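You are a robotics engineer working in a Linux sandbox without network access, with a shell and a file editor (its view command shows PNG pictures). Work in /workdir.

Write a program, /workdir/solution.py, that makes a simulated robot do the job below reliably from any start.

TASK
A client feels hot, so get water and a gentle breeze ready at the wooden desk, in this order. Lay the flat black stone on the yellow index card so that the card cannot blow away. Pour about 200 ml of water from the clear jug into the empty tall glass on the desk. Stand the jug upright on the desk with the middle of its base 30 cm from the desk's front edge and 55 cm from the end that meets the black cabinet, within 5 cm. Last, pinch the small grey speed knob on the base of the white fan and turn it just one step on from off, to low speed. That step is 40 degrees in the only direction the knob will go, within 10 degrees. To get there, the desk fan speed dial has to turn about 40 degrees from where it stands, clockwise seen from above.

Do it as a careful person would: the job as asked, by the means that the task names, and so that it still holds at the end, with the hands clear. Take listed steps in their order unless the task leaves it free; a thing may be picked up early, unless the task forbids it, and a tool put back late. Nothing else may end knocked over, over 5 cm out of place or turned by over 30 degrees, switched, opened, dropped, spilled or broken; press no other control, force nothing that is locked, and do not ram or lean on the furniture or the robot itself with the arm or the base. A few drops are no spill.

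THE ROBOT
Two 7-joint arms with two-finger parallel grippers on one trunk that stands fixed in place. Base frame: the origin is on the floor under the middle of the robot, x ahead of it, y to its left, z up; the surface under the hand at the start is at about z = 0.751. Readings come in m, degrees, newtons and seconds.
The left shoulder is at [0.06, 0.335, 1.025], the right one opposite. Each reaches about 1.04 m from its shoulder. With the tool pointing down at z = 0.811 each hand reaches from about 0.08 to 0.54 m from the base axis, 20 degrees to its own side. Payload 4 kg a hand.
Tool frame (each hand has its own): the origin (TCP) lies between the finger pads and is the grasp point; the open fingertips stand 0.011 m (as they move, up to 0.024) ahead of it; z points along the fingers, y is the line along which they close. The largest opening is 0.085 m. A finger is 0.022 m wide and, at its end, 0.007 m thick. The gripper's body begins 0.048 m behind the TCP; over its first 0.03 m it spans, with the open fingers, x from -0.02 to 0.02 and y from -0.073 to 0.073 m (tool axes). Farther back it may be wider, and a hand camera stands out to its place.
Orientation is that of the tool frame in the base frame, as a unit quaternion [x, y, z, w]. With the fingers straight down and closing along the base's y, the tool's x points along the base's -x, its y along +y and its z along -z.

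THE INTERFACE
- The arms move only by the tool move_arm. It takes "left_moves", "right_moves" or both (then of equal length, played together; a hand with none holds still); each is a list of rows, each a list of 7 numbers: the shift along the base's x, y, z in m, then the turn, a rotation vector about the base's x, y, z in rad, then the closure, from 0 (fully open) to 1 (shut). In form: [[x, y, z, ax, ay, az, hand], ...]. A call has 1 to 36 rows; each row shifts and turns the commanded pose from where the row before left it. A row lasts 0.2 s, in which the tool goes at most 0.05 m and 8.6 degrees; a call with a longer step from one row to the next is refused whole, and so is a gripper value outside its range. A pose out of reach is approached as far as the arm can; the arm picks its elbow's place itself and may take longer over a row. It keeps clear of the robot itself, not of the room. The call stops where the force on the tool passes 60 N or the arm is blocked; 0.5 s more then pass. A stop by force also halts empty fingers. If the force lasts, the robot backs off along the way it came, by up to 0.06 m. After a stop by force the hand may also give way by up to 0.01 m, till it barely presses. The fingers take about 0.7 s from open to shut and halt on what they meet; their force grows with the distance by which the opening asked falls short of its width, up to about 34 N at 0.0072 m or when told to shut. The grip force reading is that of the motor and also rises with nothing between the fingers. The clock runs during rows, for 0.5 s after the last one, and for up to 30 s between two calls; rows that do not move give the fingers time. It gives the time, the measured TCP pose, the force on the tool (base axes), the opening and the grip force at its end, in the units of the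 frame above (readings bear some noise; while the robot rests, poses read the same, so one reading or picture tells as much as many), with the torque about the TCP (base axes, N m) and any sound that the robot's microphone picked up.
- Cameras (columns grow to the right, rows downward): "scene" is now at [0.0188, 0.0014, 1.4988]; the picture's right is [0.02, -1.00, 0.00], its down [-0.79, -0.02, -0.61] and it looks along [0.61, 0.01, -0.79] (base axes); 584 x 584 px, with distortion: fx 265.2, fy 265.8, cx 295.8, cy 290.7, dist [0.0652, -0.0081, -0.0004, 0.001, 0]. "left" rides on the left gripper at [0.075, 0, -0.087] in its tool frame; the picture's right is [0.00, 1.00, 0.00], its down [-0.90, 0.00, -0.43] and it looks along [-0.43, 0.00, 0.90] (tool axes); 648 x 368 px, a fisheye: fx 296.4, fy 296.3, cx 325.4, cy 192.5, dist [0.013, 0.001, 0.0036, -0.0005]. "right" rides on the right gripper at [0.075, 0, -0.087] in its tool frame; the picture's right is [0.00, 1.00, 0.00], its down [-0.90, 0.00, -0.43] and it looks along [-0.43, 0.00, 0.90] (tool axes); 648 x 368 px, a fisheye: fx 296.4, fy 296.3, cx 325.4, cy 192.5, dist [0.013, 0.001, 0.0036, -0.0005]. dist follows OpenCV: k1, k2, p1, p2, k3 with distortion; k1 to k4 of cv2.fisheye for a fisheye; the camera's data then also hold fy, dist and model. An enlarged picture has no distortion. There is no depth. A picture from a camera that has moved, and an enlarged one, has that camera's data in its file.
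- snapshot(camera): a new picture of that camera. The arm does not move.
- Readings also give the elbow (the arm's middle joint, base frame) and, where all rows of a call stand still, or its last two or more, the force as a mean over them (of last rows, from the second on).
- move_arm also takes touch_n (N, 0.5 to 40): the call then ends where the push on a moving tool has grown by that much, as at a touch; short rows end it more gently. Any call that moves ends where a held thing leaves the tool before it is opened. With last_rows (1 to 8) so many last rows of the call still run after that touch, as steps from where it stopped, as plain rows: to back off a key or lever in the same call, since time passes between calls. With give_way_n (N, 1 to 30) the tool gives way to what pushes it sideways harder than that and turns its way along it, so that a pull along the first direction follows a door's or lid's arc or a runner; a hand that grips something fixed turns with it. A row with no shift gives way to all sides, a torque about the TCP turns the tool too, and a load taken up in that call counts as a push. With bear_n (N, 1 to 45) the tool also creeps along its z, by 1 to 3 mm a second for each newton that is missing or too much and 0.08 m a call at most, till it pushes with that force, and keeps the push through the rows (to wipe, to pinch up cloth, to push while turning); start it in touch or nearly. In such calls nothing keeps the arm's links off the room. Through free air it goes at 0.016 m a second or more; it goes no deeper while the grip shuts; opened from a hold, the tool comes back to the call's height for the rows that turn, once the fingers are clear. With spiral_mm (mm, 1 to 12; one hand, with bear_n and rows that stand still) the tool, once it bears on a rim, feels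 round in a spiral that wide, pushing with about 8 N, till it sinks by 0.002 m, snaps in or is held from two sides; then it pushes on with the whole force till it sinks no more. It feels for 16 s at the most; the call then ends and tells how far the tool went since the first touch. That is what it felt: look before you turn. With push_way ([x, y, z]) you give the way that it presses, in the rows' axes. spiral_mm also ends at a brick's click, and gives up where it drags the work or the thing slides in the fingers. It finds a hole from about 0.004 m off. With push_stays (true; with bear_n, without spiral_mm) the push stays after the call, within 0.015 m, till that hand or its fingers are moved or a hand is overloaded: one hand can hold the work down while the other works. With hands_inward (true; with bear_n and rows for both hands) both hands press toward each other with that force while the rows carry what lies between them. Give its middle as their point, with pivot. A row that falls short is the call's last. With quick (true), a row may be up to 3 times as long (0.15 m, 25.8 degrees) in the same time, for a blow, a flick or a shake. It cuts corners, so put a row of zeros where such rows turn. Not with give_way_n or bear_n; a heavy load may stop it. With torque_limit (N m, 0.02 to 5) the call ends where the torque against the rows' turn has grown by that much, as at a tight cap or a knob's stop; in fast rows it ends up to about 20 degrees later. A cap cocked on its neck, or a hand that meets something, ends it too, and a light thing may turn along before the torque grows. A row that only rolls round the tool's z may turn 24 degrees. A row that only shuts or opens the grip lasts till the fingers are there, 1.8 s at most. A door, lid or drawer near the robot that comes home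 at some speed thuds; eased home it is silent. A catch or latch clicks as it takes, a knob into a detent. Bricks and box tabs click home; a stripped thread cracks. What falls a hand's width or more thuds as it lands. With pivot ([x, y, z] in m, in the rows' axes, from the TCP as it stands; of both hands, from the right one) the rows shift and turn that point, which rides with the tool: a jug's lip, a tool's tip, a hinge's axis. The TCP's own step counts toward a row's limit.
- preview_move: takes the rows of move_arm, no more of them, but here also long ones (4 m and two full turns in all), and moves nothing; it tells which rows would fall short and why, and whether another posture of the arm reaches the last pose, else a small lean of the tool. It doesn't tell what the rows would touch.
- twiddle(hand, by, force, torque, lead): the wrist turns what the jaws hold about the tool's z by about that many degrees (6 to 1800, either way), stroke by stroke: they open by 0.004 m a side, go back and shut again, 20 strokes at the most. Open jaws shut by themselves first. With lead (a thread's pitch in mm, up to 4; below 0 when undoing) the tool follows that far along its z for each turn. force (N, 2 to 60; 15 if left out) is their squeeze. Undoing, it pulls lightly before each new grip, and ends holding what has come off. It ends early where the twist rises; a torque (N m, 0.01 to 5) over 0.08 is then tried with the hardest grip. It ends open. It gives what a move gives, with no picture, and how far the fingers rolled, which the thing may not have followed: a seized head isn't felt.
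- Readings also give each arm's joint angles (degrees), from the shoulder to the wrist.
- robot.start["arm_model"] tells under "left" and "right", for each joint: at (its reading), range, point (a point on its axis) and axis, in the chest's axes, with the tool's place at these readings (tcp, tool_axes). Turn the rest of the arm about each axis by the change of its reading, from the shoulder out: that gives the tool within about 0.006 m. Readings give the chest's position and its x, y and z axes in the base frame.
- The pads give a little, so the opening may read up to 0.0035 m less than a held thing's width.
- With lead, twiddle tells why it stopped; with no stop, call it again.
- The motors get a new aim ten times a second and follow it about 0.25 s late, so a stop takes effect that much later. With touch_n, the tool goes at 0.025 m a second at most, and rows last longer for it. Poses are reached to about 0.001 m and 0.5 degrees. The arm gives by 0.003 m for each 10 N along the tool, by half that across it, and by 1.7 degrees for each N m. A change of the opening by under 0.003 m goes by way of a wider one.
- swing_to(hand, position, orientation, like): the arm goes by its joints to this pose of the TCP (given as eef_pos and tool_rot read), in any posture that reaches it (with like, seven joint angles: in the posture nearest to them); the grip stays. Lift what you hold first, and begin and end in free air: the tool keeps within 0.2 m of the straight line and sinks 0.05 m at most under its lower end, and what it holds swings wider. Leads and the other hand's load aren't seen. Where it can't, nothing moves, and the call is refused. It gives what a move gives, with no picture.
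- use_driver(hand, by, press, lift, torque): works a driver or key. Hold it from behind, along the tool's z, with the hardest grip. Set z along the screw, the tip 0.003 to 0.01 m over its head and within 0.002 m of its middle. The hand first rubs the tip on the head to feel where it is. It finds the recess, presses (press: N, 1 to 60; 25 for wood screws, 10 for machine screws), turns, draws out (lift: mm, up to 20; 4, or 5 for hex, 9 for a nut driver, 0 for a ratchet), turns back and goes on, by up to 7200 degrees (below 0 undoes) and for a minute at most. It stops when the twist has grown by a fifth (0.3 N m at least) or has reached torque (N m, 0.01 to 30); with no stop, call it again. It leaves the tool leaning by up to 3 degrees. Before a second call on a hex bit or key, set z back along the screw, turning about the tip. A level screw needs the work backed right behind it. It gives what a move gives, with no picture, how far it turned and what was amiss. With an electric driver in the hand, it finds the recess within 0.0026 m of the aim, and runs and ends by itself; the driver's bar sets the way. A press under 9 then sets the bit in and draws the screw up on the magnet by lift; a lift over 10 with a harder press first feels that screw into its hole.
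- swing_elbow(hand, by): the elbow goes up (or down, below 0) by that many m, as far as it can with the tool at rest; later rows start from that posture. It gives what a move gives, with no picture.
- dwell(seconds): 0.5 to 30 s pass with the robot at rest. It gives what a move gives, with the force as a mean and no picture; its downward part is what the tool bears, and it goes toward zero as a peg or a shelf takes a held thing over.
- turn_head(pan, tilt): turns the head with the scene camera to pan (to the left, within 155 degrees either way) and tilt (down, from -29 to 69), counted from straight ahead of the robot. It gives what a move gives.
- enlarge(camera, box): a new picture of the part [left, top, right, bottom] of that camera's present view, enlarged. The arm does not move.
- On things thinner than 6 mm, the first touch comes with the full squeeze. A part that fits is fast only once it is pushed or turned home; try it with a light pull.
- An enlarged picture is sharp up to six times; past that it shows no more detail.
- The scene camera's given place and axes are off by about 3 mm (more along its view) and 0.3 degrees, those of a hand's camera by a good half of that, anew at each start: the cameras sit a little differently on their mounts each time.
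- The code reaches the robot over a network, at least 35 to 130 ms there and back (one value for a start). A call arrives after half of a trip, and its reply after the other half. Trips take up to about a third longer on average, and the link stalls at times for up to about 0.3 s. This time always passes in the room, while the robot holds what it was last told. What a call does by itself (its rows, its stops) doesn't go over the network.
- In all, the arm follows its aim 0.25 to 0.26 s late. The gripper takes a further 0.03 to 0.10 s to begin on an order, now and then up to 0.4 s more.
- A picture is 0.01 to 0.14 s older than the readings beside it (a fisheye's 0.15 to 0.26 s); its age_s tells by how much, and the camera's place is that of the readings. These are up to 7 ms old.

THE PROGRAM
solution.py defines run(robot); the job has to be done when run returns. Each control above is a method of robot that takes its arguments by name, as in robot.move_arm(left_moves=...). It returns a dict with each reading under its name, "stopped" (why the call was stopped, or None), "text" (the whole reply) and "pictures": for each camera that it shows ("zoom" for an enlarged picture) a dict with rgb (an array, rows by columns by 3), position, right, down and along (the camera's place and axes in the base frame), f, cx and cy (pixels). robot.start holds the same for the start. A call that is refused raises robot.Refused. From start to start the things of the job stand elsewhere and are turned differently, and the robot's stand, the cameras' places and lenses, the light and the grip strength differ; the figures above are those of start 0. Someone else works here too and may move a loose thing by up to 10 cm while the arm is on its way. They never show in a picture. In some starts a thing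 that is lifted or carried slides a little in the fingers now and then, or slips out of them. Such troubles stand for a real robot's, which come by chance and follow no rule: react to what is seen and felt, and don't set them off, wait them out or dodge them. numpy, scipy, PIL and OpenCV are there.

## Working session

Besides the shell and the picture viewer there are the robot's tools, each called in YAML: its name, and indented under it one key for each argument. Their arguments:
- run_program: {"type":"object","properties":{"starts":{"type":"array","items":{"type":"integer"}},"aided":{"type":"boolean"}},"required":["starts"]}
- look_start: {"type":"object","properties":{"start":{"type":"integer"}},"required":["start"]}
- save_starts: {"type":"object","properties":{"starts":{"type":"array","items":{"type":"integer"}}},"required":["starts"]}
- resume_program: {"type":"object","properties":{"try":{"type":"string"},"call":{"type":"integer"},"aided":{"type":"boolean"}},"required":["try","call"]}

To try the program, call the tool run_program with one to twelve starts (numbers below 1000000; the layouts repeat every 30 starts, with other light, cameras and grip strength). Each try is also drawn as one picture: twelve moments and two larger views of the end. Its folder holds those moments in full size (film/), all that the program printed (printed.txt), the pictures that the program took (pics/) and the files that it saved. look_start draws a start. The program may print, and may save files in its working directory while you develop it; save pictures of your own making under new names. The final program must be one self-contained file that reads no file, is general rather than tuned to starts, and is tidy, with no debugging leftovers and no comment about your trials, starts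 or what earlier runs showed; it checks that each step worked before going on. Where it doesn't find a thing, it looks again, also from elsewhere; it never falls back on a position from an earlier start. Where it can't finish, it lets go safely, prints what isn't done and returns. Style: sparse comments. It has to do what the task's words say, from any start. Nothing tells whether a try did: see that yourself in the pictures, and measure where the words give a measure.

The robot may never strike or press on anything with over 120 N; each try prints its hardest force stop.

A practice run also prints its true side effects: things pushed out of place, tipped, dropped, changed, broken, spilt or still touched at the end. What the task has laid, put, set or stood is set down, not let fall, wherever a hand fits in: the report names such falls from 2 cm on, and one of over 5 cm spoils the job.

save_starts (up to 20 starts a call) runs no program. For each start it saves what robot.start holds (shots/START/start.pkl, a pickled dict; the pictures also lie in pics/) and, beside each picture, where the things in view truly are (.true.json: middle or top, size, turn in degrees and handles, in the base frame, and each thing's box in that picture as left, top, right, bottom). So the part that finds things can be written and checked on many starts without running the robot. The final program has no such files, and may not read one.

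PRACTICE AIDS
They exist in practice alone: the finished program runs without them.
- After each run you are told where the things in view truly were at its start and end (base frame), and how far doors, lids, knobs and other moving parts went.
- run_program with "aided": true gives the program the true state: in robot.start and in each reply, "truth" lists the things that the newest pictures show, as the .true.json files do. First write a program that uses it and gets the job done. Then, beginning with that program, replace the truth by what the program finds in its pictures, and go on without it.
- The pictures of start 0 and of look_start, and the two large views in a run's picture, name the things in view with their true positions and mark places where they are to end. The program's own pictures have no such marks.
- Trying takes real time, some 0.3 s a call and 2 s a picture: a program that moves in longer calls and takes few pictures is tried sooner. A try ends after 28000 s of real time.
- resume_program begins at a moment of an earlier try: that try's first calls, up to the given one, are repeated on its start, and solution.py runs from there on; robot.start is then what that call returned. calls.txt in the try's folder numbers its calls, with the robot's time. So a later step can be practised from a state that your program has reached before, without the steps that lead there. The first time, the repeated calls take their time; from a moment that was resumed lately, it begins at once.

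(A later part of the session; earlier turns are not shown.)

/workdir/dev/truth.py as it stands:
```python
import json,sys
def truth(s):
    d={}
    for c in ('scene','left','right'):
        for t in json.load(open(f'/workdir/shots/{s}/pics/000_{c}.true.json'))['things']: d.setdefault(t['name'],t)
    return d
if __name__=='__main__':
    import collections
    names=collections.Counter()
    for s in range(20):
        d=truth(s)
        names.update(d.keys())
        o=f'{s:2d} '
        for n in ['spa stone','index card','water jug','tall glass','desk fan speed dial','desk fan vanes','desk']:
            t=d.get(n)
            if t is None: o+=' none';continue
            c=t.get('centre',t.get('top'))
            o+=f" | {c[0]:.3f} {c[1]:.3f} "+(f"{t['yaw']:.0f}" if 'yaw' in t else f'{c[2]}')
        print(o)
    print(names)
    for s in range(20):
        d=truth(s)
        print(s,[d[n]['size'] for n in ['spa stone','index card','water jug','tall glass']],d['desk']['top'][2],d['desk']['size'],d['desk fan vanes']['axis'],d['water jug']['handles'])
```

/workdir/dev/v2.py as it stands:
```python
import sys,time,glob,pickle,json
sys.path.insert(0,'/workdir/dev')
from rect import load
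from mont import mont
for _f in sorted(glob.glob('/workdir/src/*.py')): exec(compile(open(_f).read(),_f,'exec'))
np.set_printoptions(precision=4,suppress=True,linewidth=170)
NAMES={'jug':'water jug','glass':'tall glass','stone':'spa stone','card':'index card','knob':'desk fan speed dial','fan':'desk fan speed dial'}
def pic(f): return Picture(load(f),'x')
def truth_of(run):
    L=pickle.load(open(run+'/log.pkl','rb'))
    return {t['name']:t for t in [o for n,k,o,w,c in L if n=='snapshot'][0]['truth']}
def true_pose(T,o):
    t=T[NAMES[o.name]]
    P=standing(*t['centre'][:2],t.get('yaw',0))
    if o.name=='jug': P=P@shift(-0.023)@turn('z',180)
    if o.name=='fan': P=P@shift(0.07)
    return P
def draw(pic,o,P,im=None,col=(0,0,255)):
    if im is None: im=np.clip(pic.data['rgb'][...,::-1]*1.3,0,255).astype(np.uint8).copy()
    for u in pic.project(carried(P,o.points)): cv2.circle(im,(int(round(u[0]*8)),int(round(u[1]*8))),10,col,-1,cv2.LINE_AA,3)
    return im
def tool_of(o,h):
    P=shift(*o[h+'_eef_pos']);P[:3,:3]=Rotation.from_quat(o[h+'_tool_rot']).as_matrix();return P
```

run_program:
  starts: [583170,388951,164133,307324,592085,320256,189968,875860,340152,170893,352516,387619]
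  aided: false

```text
start 583170: the program ran to its end; ended at 472 s after 180 calls; force stops 0; side effects: none; picture: runs/016_start583170/film.png
truly, at the start (base frame, m): spa stone middle [0.297, 0.341, 0.761], turned -54.0 degrees; index card middle [0.651, 0.24, 0.752], turned 118.0 degrees; water jug middle [0.797, 0.054, 0.856], turned 171.0 degrees; tall glass middle [0.293, 0.024, 0.83], turned 56.0 degrees; desk top [0.72, 0.297, 0.751], turned -90.0 degrees; desk fan speed dial middle [0.765, -0.26, 0.798], turned to 0.0 degrees (shut 0.0, open 120.0); rating slider middle [0.506, 0.48, 0.782], slid to 0.14 (shut 0.0, open 0.2); metronome weight middle [0.782, 0.27, 0.898], slid to -0.0 (shut -0.03, open 0.028)
truly, at the end (base frame, m): spa stone middle [0.653, 0.242, 0.763], turned -155.0 degrees; index card middle [0.651, 0.24, 0.752], turned 118.0 degrees; water jug middle [0.523, 0.056, 0.856], turned 20.0 degrees; tall glass middle [0.293, 0.024, 0.83], turned 56.0 degrees; desk top [0.72, 0.297, 0.751], turned -90.0 degrees; desk fan speed dial middle [0.765, -0.26, 0.798], turned to 43.1 degrees (shut 0.0, open 120.0)
truly, parts that move: desk fan speed dial turns from 0 (shut) to 120 (open) degrees: 0 at the start, 0 to 43.1 on the way, 43.1 at the end; rating slider slides from 0 (shut) to 200 (open) mm: 140 at the start, 140 to 140 on the way, 140 at the end; metronome weight slides from -30 (shut) to 28 (open) mm: -0 at the start, -0 to -0 on the way, -0 at the end; red tapping pad slides from 0 (shut) to 6 (open) mm: -0 at the start, -0 to -0 on the way, -0 at the end; zero button slides from 0 (shut) to 6 (open) mm: -0 at the start, -0 to -0 on the way, -0 at the end; metronome catch slides from 0 (shut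) to 28 (open) mm: 28 at the start, 28 to 28 on the way, 28 at the end; metronome rod turns from -34 (shut) to 34 (open) degrees: -0 at the start, -0 to -0 on the way, -0 at the end; winding key turns from 0 (shut) to 360 (open) degrees: 0 at the start, 0 to 0 on the way, 0 at the end
Poured about 195 ml.
All done.

start 388951: the program ran to its end; ended at 554 s after 217 calls; force stops 0; side effects: none; picture: runs/016_start388951/film.png
truly, at the start (base frame, m): spa stone middle [0.393, 0.172, 0.761], turned 93.0 degrees; index card middle [0.585, 0.235, 0.752], turned 66.0 degrees; water jug middle [0.928, 0.091, 0.856], turned 172.0 degrees; tall glass middle [0.432, -0.087, 0.83], turned -45.0 degrees; desk top [0.77, 0.347, 0.751], turned -90.0 degrees; desk fan speed dial middle [0.815, -0.21, 0.798], turned to 0.0 degrees (shut 0.0, open 120.0); tissue middle [0.61, -0.285, 0.805]; open tissue box middle [0.605, -0.285, 0.786], turned -87.0 degrees; glass coaster middle [0.59, -0.1, 0.755], turned -90.0 degrees; desk fan vanes middle [0.843, -0.21, 1.016], turned to 0.0 degrees (shut 0.0, open 180.0)
truly, at the end (base frame, m): spa stone middle [0.587, 0.234, 0.763], turned 121.0 degrees; index card middle [0.585, 0.235, 0.752], turned 66.0 degrees; water jug middle [0.567, 0.116, 0.856], turned 42.0 degrees; tall glass middle [0.432, -0.087, 0.83], turned -45.0 degrees; desk top [0.77, 0.347, 0.751], turned -90.0 degrees; desk fan speed dial middle [0.815, -0.21, 0.798], turned to 42.2 degrees (shut 0.0, open 120.0)
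truly, parts that move: desk fan speed dial turns from 0 (shut) to 120 (open) degrees: 0 at the start, 0 to 42.2 on the way, 42.2 at the end; desk fan vanes turns from 0 (shut) to 180 (open) degrees: 0 at the start, 0 to 19037.8 on the way, 19037.8 at the end; rating slider slides from 0 (shut) to 200 (open) mm: 140 at the start, 140 to 140 on the way, 140 at the end; metronome catch slides from 0 (shut) to 28 (open) mm: 28 at the start, 28 to 28 on the way, 28 at the end; metronome rod turns from -34 (shut) to 34 (open) degrees: -0 at the start, -0 to -0 on the way, -0 at the end; metronome weight slides from -30 (shut) to 28 (open) mm: -0 at the start, -0 to -0 on the way, -0 at the end; winding key turns from 0 (shut) to 360 (open) degrees: 0 at the start, 0 to 0 on the way, 0 at the end; dial turns from 0 (shut) to 355 (open) degrees: 0 at the start, 0 to 0 on the way, 0 at the end
Poured about 211 ml.
All done.

start 164133: the program ran to its end; ended at 513 s after 210 calls; force stops 0; side effects: none; picture: runs/016_start164133/film.png
truly, at the start (base frame, m): spa stone middle [0.399, 0.259, 0.761], turned 55.0 degrees; index card middle [0.463, 0.053, 0.752], turned -179.0 degrees; water jug middle [0.617, 0.12, 0.856], turned -87.0 degrees; tall glass middle [0.301, -0.241, 0.83], turned -180.0 degrees; desk top [0.72, 0.297, 0.751], turned -90.0 degrees; desk fan speed dial middle [0.765, -0.26, 0.798], turned to 0.0 degrees (shut 0.0, open 120.0); tissue middle [0.56, -0.335, 0.805]; desk fan vanes middle [0.793, -0.26, 1.016], turned to 0.0 degrees (shut 0.0, open 180.0); glass coaster middle [0.54, -0.15, 0.755], turned -90.0 degrees; open tissue box middle [0.555, -0.335, 0.786], turned -87.0 degrees; metronome weight middle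 [0.782, 0.27, 0.898], slid to -0.0 (shut -0.03, open 0.028)
truly, at the end (base frame, m): spa stone middle [0.409, 0.049, 0.763], turned 92.0 degrees; index card middle [0.427, 0.053, 0.753], turned -178.0 degrees; water jug middle [0.544, 0.049, 0.857], turned 20.0 degrees; tall glass middle [0.301, -0.241, 0.83], turned -180.0 degrees; desk top [0.72, 0.297, 0.751], turned -90.0 degrees; desk fan speed dial middle [0.765, -0.26, 0.798], turned to 41.9 degrees (shut 0.0, open 120.0)
truly, parts that move: desk fan speed dial turns from 0 (shut) to 120 (open) degrees: 0 at the start, 0 to 41.9 on the way, 41.9 at the end; desk fan vanes turns from 0 (shut) to 180 (open) degrees: 0 at the start, 0 to 19417.2 on the way, 19417.2 at the end; metronome weight slides from -30 (shut) to 28 (open) mm: -0 at the start, -0 to -0 on the way, -0 at the end; metronome catch slides from 0 (shut) to 28 (open) mm: 28 at the start, 28 to 28 on the way, 28 at the end; metronome rod turns from -34 (shut) to 34 (open) degrees: -0 at the start, -0 to -0 on the way, -0 at the end; rating slider slides from 0 (shut) to 200 (open) mm: 140 at the start, 140 to 140 on the way, 140 at the end; winding key turns from 0 (shut) to 360 (open) degrees: 0 at the start, 0 to 0 on the way, 0 at the end; dial turns from 0 (shut) to 355 (open) degrees: 0 at the start, 0 to 0 on the way, 0 at the end
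Poured about 187 ml.
All done.

start 307324: the program ran to its end; ended at 504 s after 189 calls; force stops 0; side effects: none; picture: runs/016_start307324/film.png
truly, at the start (base frame, m): spa stone middle [0.337, 0.251, 0.761], turned -172.0 degrees; index card middle [0.57, -0.018, 0.752], turned -82.0 degrees; water jug middle [0.928, 0.061, 0.856], turned -19.0 degrees; tall glass middle [0.401, -0.326, 0.83], turned -117.0 degrees; desk top [0.72, 0.247, 0.751], turned -90.0 degrees; desk fan speed dial middle [0.765, -0.31, 0.798], turned to 0.0 degrees (shut 0.0, open 120.0); tissue middle [0.56, -0.385, 0.805]; glass coaster middle [0.54, -0.2, 0.755], turned -90.0 degrees; open tissue box middle [0.555, -0.385, 0.786], turned -87.0 degrees; metronome weight middle [0.782, 0.22, 0.898], slid to -0.0 (shut -0.03, open 0.028); desk fan vanes middle [0.793, -0.31, 1.016], turned to 0.0 degrees (shut 0.0, open 180.0)
truly, at the end (base frame, m): spa stone middle [0.576, -0.037, 0.763], turned -93.0 degrees; index card middle [0.57, -0.018, 0.752], turned -82.0 degrees; water jug middle [0.491, -0.001, 0.856], turned -7.0 degrees; tall glass middle [0.401, -0.326, 0.83], turned -117.0 degrees; desk top [0.72, 0.247, 0.751], turned -90.0 degrees; desk fan speed dial middle [0.765, -0.31, 0.798], turned to 42.8 degrees (shut 0.0, open 120.0)
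truly, parts that move: desk fan speed dial turns from 0 (shut) to 120 (open) degrees: 0 at the start, 0 to 42.8 on the way, 42.8 at the end; metronome weight slides from -30 (shut) to 28 (open) mm: -0 at the start, -0 to -0 on the way, -0 at the end; desk fan vanes turns from 0 (shut) to 180 (open) degrees: 0 at the start, 0 to 18456 on the way, 18456 at the end; rating slider slides from 0 (shut) to 200 (open) mm: 140 at the start, 140 to 140 on the way, 140 at the end; metronome catch slides from 0 (shut) to 28 (open) mm: 28 at the start, 28 to 28 on the way, 28 at the end; red tapping pad slides from 0 (shut) to 6 (open) mm: -0 at the start, -0 to -0 on the way, -0 at the end; metronome rod turns from -34 (shut) to 34 (open) degrees: -0 at the start, -0 to -0 on the way, -0 at the end; zero button slides from 0 (shut) to 6 (open) mm: -0 at the start, -0 to -0 on the way, -0 at the end
Poured about 197 ml.
All done.

start 592085: the program ran to its end; ended at 456 s after 177 calls; force stops 0; side effects: none; picture: runs/016_start592085/film.png
truly, at the start (base frame, m): spa stone middle [0.384, 0.115, 0.761], turned -50.0 degrees; index card middle [0.521, 0.303, 0.752], turned -24.0 degrees; water jug middle [0.827, 0.084, 0.856], turned -66.0 degrees; tall glass middle [0.336, -0.225, 0.83], turned 101.0 degrees; desk top [0.72, 0.297, 0.751], turned -90.0 degrees; desk fan speed dial middle [0.765, -0.26, 0.798], turned to 0.0 degrees (shut 0.0, open 120.0); glass coaster middle [0.54, -0.15, 0.755], turned -90.0 degrees
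truly, at the end (base frame, m): spa stone middle [0.521, 0.302, 0.763], turned -62.0 degrees; index card middle [0.521, 0.302, 0.752], turned -24.0 degrees; water jug middle [0.526, 0.073, 0.856], turned 40.0 degrees; tall glass middle [0.336, -0.225, 0.83], turned 101.0 degrees; desk top [0.72, 0.297, 0.751], turned -90.0 degrees; desk fan speed dial middle [0.765, -0.26, 0.798], turned to 42.3 degrees (shut 0.0, open 120.0)
truly, parts that move: desk fan speed dial turns from 0 (shut) to 120 (open) degrees: 0 at the start, 0 to 42.3 on the way, 42.3 at the end; rating slider slides from 0 (shut) to 200 (open) mm: 140 at the start, 140 to 140 on the way, 140 at the end; metronome catch slides from 0 (shut) to 28 (open) mm: 28 at the start, 28 to 28 on the way, 28 at the end; metronome weight slides from -30 (shut) to 28 (open) mm: -0 at the start, -0 to -0 on the way, -0 at the end; metronome rod turns from -34 (shut) to 34 (open) degrees: -0 at the start, -0 to -0 on the way, -0 at the end; winding key turns from 0 (shut) to 360 (open) degrees: 0 at the start, 0 to 0 on the way, 0 at the end; dial turns from 0 (shut) to 355 (open) degrees: 0 at the start, 0 to 0 on the way, 0 at the end; desk fan vanes turns from 0 (shut) to 180 (open) degrees: 0 at the start, 0 to 22047.5 on the way, 22047.5 at the end
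Poured about 188 ml.
All done.

start 320256: the program ran to its end; ended at 680 s after 277 calls; force stops 0; side effects: none; picture: runs/016_start320256/film.png
truly, at the start (base frame, m): spa stone middle [0.366, -0.026, 0.761], turned 146.0 degrees; index card middle [0.598, 0.009, 0.752], turned -95.0 degrees; water jug middle [0.944, 0.061, 0.856], turned 8.0 degrees; tall glass middle [0.298, -0.194, 0.83], turned -74.0 degrees; desk top [0.77, 0.297, 0.751], turned -90.0 degrees; desk fan speed dial middle [0.815, -0.26, 0.798], turned to 0.0 degrees (shut 0.0, open 120.0)
truly, at the end (base frame, m): spa stone middle [0.629, -0.019, 0.763], turned -138.0 degrees; index card middle [0.628, -0.01, 0.752], turned -94.0 degrees; water jug middle [0.557, 0.046, 0.856], turned 1.0 degrees; tall glass middle [0.298, -0.194, 0.83], turned -74.0 degrees; desk top [0.77, 0.297, 0.751], turned -90.0 degrees; desk fan speed dial middle [0.815, -0.26, 0.798], turned to 42.1 degrees (shut 0.0, open 120.0)
truly, parts that move: desk fan speed dial turns from 0 (shut) to 120 (open) degrees: 0 at the start, 0 to 42.1 on the way, 42.1 at the end; metronome weight slides from -30 (shut) to 28 (open) mm: -0 at the start, -0 to -0 on the way, -0 at the end; metronome catch slides from 0 (shut) to 28 (open) mm: 28 at the start, 28 to 28 on the way, 28 at the end; winding key turns from 0 (shut) to 360 (open) degrees: 0 at the start, 0 to 0 on the way, 0 at the end; metronome rod turns from -34 (shut) to 34 (open) degrees: -0 at the start, -0 to -0 on the way, -0 at the end; desk fan vanes turns from 0 (shut) to 180 (open) degrees: 0 at the start, 0 to 18481.3 on the way, 18481.3 at the end; dial turns from 0 (shut) to 355 (open) degrees: 0 at the start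, 0 to 0 on the way, 0 at the end; rating slider slides from 0 (shut) to 200 (open) mm: 140 at the start, 140 to 140 on the way, 140 at the end
Trouble: the jug does not hang in the fingers.
Poured about 192 ml.
All done.

start 189968: the program ran to its end; ended at 456 s after 186 calls; force stops 0; side effects: none; picture: runs/016_start189968/film.png
truly, at the start (base frame, m): spa stone middle [0.329, 0.258, 0.761], turned -39.0 degrees; index card middle [0.553, 0.237, 0.752], turned 158.0 degrees; water jug middle [0.815, 0.053, 0.856], turned 102.0 degrees; tall glass middle [0.299, 0.009, 0.83], turned 78.0 degrees; desk top [0.72, 0.347, 0.751], turned -90.0 degrees; desk fan speed dial middle [0.765, -0.21, 0.798], turned to 0.0 degrees (shut 0.0, open 120.0); metronome weight middle [0.782, 0.32, 0.898], slid to -0.0 (shut -0.03, open 0.028)
truly, at the end (base frame, m): spa stone middle [0.553, 0.239, 0.763], turned 72.0 degrees; index card middle [0.553, 0.237, 0.752], turned 158.0 degrees; water jug middle [0.523, 0.114, 0.856], turned 40.0 degrees; tall glass middle [0.299, 0.009, 0.83], turned 78.0 degrees; desk top [0.72, 0.347, 0.751], turned -90.0 degrees; desk fan speed dial middle [0.765, -0.21, 0.798], turned to 42.4 degrees (shut 0.0, open 120.0)
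truly, parts that move: desk fan speed dial turns from 0 (shut) to 120 (open) degrees: 0 at the start, 0 to 42.4 on the way, 42.4 at the end; metronome weight slides from -30 (shut) to 28 (open) mm: -0 at the start, -0 to -0 on the way, -0 at the end; rating slider slides from 0 (shut) to 200 (open) mm: 140 at the start, 140 to 140 on the way, 140 at the end; metronome catch slides from 0 (shut) to 28 (open) mm: 28 at the start, 28 to 28 on the way, 28 at the end; metronome rod turns from -34 (shut) to 34 (open) degrees: -0 at the start, -0 to -0 on the way, -0 at the end; winding key turns from 0 (shut) to 360 (open) degrees: 0 at the start, 0 to 0 on the way, 0 at the end; desk fan vanes turns from 0 (shut) to 180 (open) degrees: 0 at the start, 0 to 21617.5 on the way, 21617.5 at the end; dial turns from 0 (shut) to 355 (open) degrees: 0 at the start, 0 to 0 on the way, 0 at the end
Poured about 189 ml.
All done.

start 875860: the program ran to its end; ended at 455 s after 187 calls; force stops 0; side effects: none; picture: runs/016_start875860/film.png
truly, at the start (base frame, m): spa stone middle [0.295, 0.103, 0.761], turned -106.0 degrees; index card middle [0.629, 0.232, 0.752], turned 21.0 degrees; water jug middle [0.756, 0.001, 0.856], turned 0.0 degrees; tall glass middle [0.258, -0.212, 0.83], turned 161.0 degrees; desk top [0.72, 0.297, 0.751], turned -90.0 degrees; desk fan speed dial middle [0.765, -0.26, 0.798], turned to 0.0 degrees (shut 0.0, open 120.0); metronome weight middle [0.782, 0.27, 0.898], slid to -0.0 (shut -0.03, open 0.028); tissue middle [0.56, -0.335, 0.805]; desk fan vanes middle [0.793, -0.26, 1.016], turned to 0.0 degrees (shut 0.0, open 180.0)
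truly, at the end (base frame, m): spa stone middle [0.63, 0.232, 0.763], turned -68.0 degrees; index card middle [0.629, 0.232, 0.753], turned 21.0 degrees; water jug middle [0.527, 0.054, 0.856], turned 21.0 degrees; tall glass middle [0.258, -0.212, 0.83], turned 161.0 degrees; desk top [0.72, 0.297, 0.751], turned -90.0 degrees; desk fan speed dial middle [0.765, -0.26, 0.798], turned to 42.1 degrees (shut 0.0, open 120.0)
truly, parts that move: desk fan speed dial turns from 0 (shut) to 120 (open) degrees: 0 at the start, 0 to 42.1 on the way, 42.1 at the end; metronome weight slides from -30 (shut) to 28 (open) mm: -0 at the start, -0 to -0 on the way, -0 at the end; desk fan vanes turns from 0 (shut) to 180 (open) degrees: 0 at the start, 0 to 18279 on the way, 18279 at the end; rating slider slides from 0 (shut) to 200 (open) mm: 140 at the start, 140 to 140 on the way, 140 at the end; metronome catch slides from 0 (shut) to 28 (open) mm: 28 at the start, 28 to 28 on the way, 28 at the end; metronome rod turns from -34 (shut) to 34 (open) degrees: -0 at the start, -0 to -0 on the way, -0 at the end; winding key turns from 0 (shut) to 360 (open) degrees: 0 at the start, 0 to 0 on the way, 0 at the end; dial turns from 0 (shut) to 355 (open) degrees: 0 at the start, 0 to 0 on the way, 0 at the end
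Poured about 193 ml.
All done.

start 340152: the program ran to its end; ended at 1290 s after 505 calls; force stops 0; side effects: none; picture: runs/016_start340152/film.png
truly, at the start (base frame, m): spa stone middle [0.355, 0.35, 0.761], turned -94.0 degrees; index card middle [0.633, 0.212, 0.752], turned -48.0 degrees; water jug middle [0.587, 0.017, 0.856], turned 138.0 degrees; tall glass middle [0.384, -0.369, 0.83], turned 74.0 degrees; desk top [0.72, 0.297, 0.751], turned -90.0 degrees; desk fan speed dial middle [0.765, -0.26, 0.798], turned to 0.0 degrees (shut 0.0, open 120.0)
truly, at the end (base frame, m): spa stone middle [0.631, 0.214, 0.763], turned 171.0 degrees; index card middle [0.633, 0.212, 0.752], turned -48.0 degrees; water jug middle [0.617, 0.056, 0.856], turned 40.0 degrees; tall glass middle [0.384, -0.369, 0.83], turned 74.0 degrees; desk top [0.72, 0.297, 0.751], turned -90.0 degrees; desk fan speed dial middle [0.765, -0.26, 0.798], turned to 0.0 degrees (shut 0.0, open 120.0)
truly, parts that move: desk fan speed dial turns from 0 (shut) to 120 (open) degrees: 0 at the start, 0 to 0 on the way, 0 at the end; rating slider slides from 0 (shut) to 200 (open) mm: 140 at the start, 140 to 140 on the way, 140 at the end; red tapping pad slides from 0 (shut) to 6 (open) mm: -0 at the start, -0 to -0 on the way, -0 at the end; zero button slides from 0 (shut) to 6 (open) mm: -0 at the start, -0 to -0 on the way, -0 at the end; metronome catch slides from 0 (shut) to 28 (open) mm: 28 at the start, 28 to 28 on the way, 28 at the end; metronome weight slides from -30 (shut) to 28 (open) mm: -0 at the start, -0 to -0 on the way, -0 at the end; metronome rod turns from -34 (shut) to 34 (open) degrees: -0 at the start, -0 to -0 on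 the way, -0 at the end; winding key turns from 0 (shut) to 360 (open) degrees: 0 at the start, 0 to 0 on the way, 0 at the end
Not done: pouring the water; standing the jug in its place; setting the fan to low

start 170893: the program ran to its end; ended at 509 s after 210 calls; force stops 0; side effects: none; picture: runs/016_start170893/film.png
truly, at the start (base frame, m): spa stone middle [0.452, 0.289, 0.761], turned -117.0 degrees; index card middle [0.524, 0.091, 0.752], turned 7.0 degrees; water jug middle [0.708, 0.089, 0.856], turned -132.0 degrees; tall glass middle [0.271, 0.044, 0.83], turned -132.0 degrees; desk top [0.72, 0.297, 0.751], turned -90.0 degrees; desk fan speed dial middle [0.765, -0.26, 0.798], turned to 0.0 degrees (shut 0.0, open 120.0); tissue middle [0.56, -0.335, 0.805]; glass coaster middle [0.54, -0.15, 0.755], turned -90.0 degrees; desk fan vanes middle [0.793, -0.26, 1.016], turned to 0.0 degrees (shut 0.0, open 180.0); open tissue box middle [0.555, -0.335, 0.786], turned -87.0 degrees
truly, at the end (base frame, m): spa stone middle [0.542, 0.129, 0.763], turned 178.0 degrees; index card middle [0.534, 0.129, 0.752], turned 8.0 degrees; water jug middle [0.528, 0.037, 0.856], turned 23.0 degrees; tall glass middle [0.271, 0.044, 0.83], turned -132.0 degrees; desk top [0.72, 0.297, 0.751], turned -90.0 degrees; desk fan speed dial middle [0.765, -0.26, 0.798], turned to 42.4 degrees (shut 0.0, open 120.0)
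truly, parts that move: desk fan speed dial turns from 0 (shut) to 120 (open) degrees: 0 at the start, 0 to 42.4 on the way, 42.4 at the end; desk fan vanes turns from 0 (shut) to 180 (open) degrees: 0 at the start, 0 to 18354.9 on the way, 18354.9 at the end; metronome weight slides from -30 (shut) to 28 (open) mm: -0 at the start, -0 to -0 on the way, -0 at the end; metronome catch slides from 0 (shut) to 28 (open) mm: 28 at the start, 28 to 28 on the way, 28 at the end; metronome rod turns from -34 (shut) to 34 (open) degrees: -0 at the start, -0 to -0 on the way, -0 at the end; winding key turns from 0 (shut) to 360 (open) degrees: 0 at the start, 0 to 0 on the way, 0 at the end; rating slider slides from 0 (shut) to 200 (open) mm: 140 at the start, 140 to 140 on the way, 140 at the end; dial turns from 0 (shut) to 355 (open) degrees: 0 at the start, 0 to 0 on the way, 0 at the end
Poured about 189 ml.
All done.

start 352516: the program ran to its end; ended at 518 s after 198 calls; force stops 0; side effects: none; picture: runs/016_start352516/film.png
truly, at the start (base frame, m): spa stone middle [0.238, 0.107, 0.761], turned -5.0 degrees; index card middle [0.664, 0.188, 0.752], turned 105.0 degrees; water jug middle [0.839, 0.033, 0.856], turned -172.0 degrees; tall glass middle [0.283, -0.215, 0.83], turned -94.0 degrees; desk top [0.72, 0.297, 0.751], turned -90.0 degrees; desk fan speed dial middle [0.765, -0.26, 0.798], turned to 0.0 degrees (shut 0.0, open 120.0); metronome weight middle [0.782, 0.27, 0.898], slid to -0.0 (shut -0.03, open 0.028)
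truly, at the end (base frame, m): spa stone middle [0.665, 0.187, 0.763], turned 117.0 degrees; index card middle [0.664, 0.188, 0.752], turned 104.0 degrees; water jug middle [0.518, 0.065, 0.856], turned 45.0 degrees; tall glass middle [0.283, -0.215, 0.83], turned -94.0 degrees; desk top [0.72, 0.297, 0.751], turned -90.0 degrees; desk fan speed dial middle [0.765, -0.26, 0.798], turned to 43.2 degrees (shut 0.0, open 120.0)
truly, parts that move: desk fan speed dial turns from 0 (shut) to 120 (open) degrees: 0 at the start, 0 to 43.2 on the way, 43.2 at the end; metronome weight slides from -30 (shut) to 28 (open) mm: -0 at the start, -0 to -0 on the way, -0 at the end; metronome catch slides from 0 (shut) to 28 (open) mm: 28 at the start, 28 to 28 on the way, 28 at the end; metronome rod turns from -34 (shut) to 34 (open) degrees: -0 at the start, -0 to -0 on the way, -0 at the end; winding key turns from 0 (shut) to 360 (open) degrees: 0 at the start, 0 to 0 on the way, 0 at the end; rating slider slides from 0 (shut) to 200 (open) mm: 140 at the start, 140 to 140 on the way, 140 at the end; dial turns from 0 (shut) to 355 (open) degrees: 0 at the start, 0 to 0 on the way, 0 at the end; desk fan vanes turns from 0 (shut) to 180 (open) degrees: 0 at the start, 0 to 20327.7 on the way, 20327.7 at the end
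Poured about 190 ml.
All done.

start 387619: the program ran to its end; ended at 452 s after 181 calls; force stops 0; side effects: none; picture: runs/016_start387619/film.png
truly, at the start (base frame, m): spa stone middle [0.519, 0.062, 0.761], turned -24.0 degrees; index card middle [0.586, -0.075, 0.752], turned 28.0 degrees; water jug middle [0.819, -0.004, 0.856], turned -14.0 degrees; tall glass middle [0.319, -0.039, 0.83], turned 93.0 degrees; desk top [0.77, 0.247, 0.751], turned -90.0 degrees; desk fan speed dial middle [0.815, -0.31, 0.798], turned to 0.0 degrees (shut 0.0, open 120.0)
truly, at the end (base frame, m): spa stone middle [0.586, -0.073, 0.763], turned 24.0 degrees; index card middle [0.586, -0.075, 0.752], turned 28.0 degrees; water jug middle [0.55, 0.026, 0.856], turned 19.0 degrees; tall glass middle [0.319, -0.039, 0.83], turned 93.0 degrees; desk top [0.77, 0.247, 0.751], turned -90.0 degrees; desk fan speed dial middle [0.815, -0.31, 0.798], turned to 42.9 degrees (shut 0.0, open 120.0)
truly, parts that move: desk fan speed dial turns from 0 (shut) to 120 (open) degrees: 0 at the start, 0 to 42.9 on the way, 42.9 at the end; metronome weight slides from -30 (shut) to 28 (open) mm: -0 at the start, -0 to -0 on the way, -0 at the end; metronome catch slides from 0 (shut) to 28 (open) mm: 28 at the start, 28 to 28 on the way, 28 at the end; metronome rod turns from -34 (shut) to 34 (open) degrees: -0 at the start, -0 to -0 on the way, -0 at the end; winding key turns from 0 (shut) to 360 (open) degrees: 0 at the start, 0 to 0 on the way, 0 at the end; rating slider slides from 0 (shut) to 200 (open) mm: 140 at the start, 140 to 140 on the way, 140 at the end; desk fan vanes turns from 0 (shut) to 180 (open) degrees: 0 at the start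, 0 to 19467.8 on the way, 19467.8 at the end; dial turns from 0 (shut) to 355 (open) degrees: 0 at the start, 0 to 0 on the way, 0 at the end
Poured about 200 ml.
All done.
```

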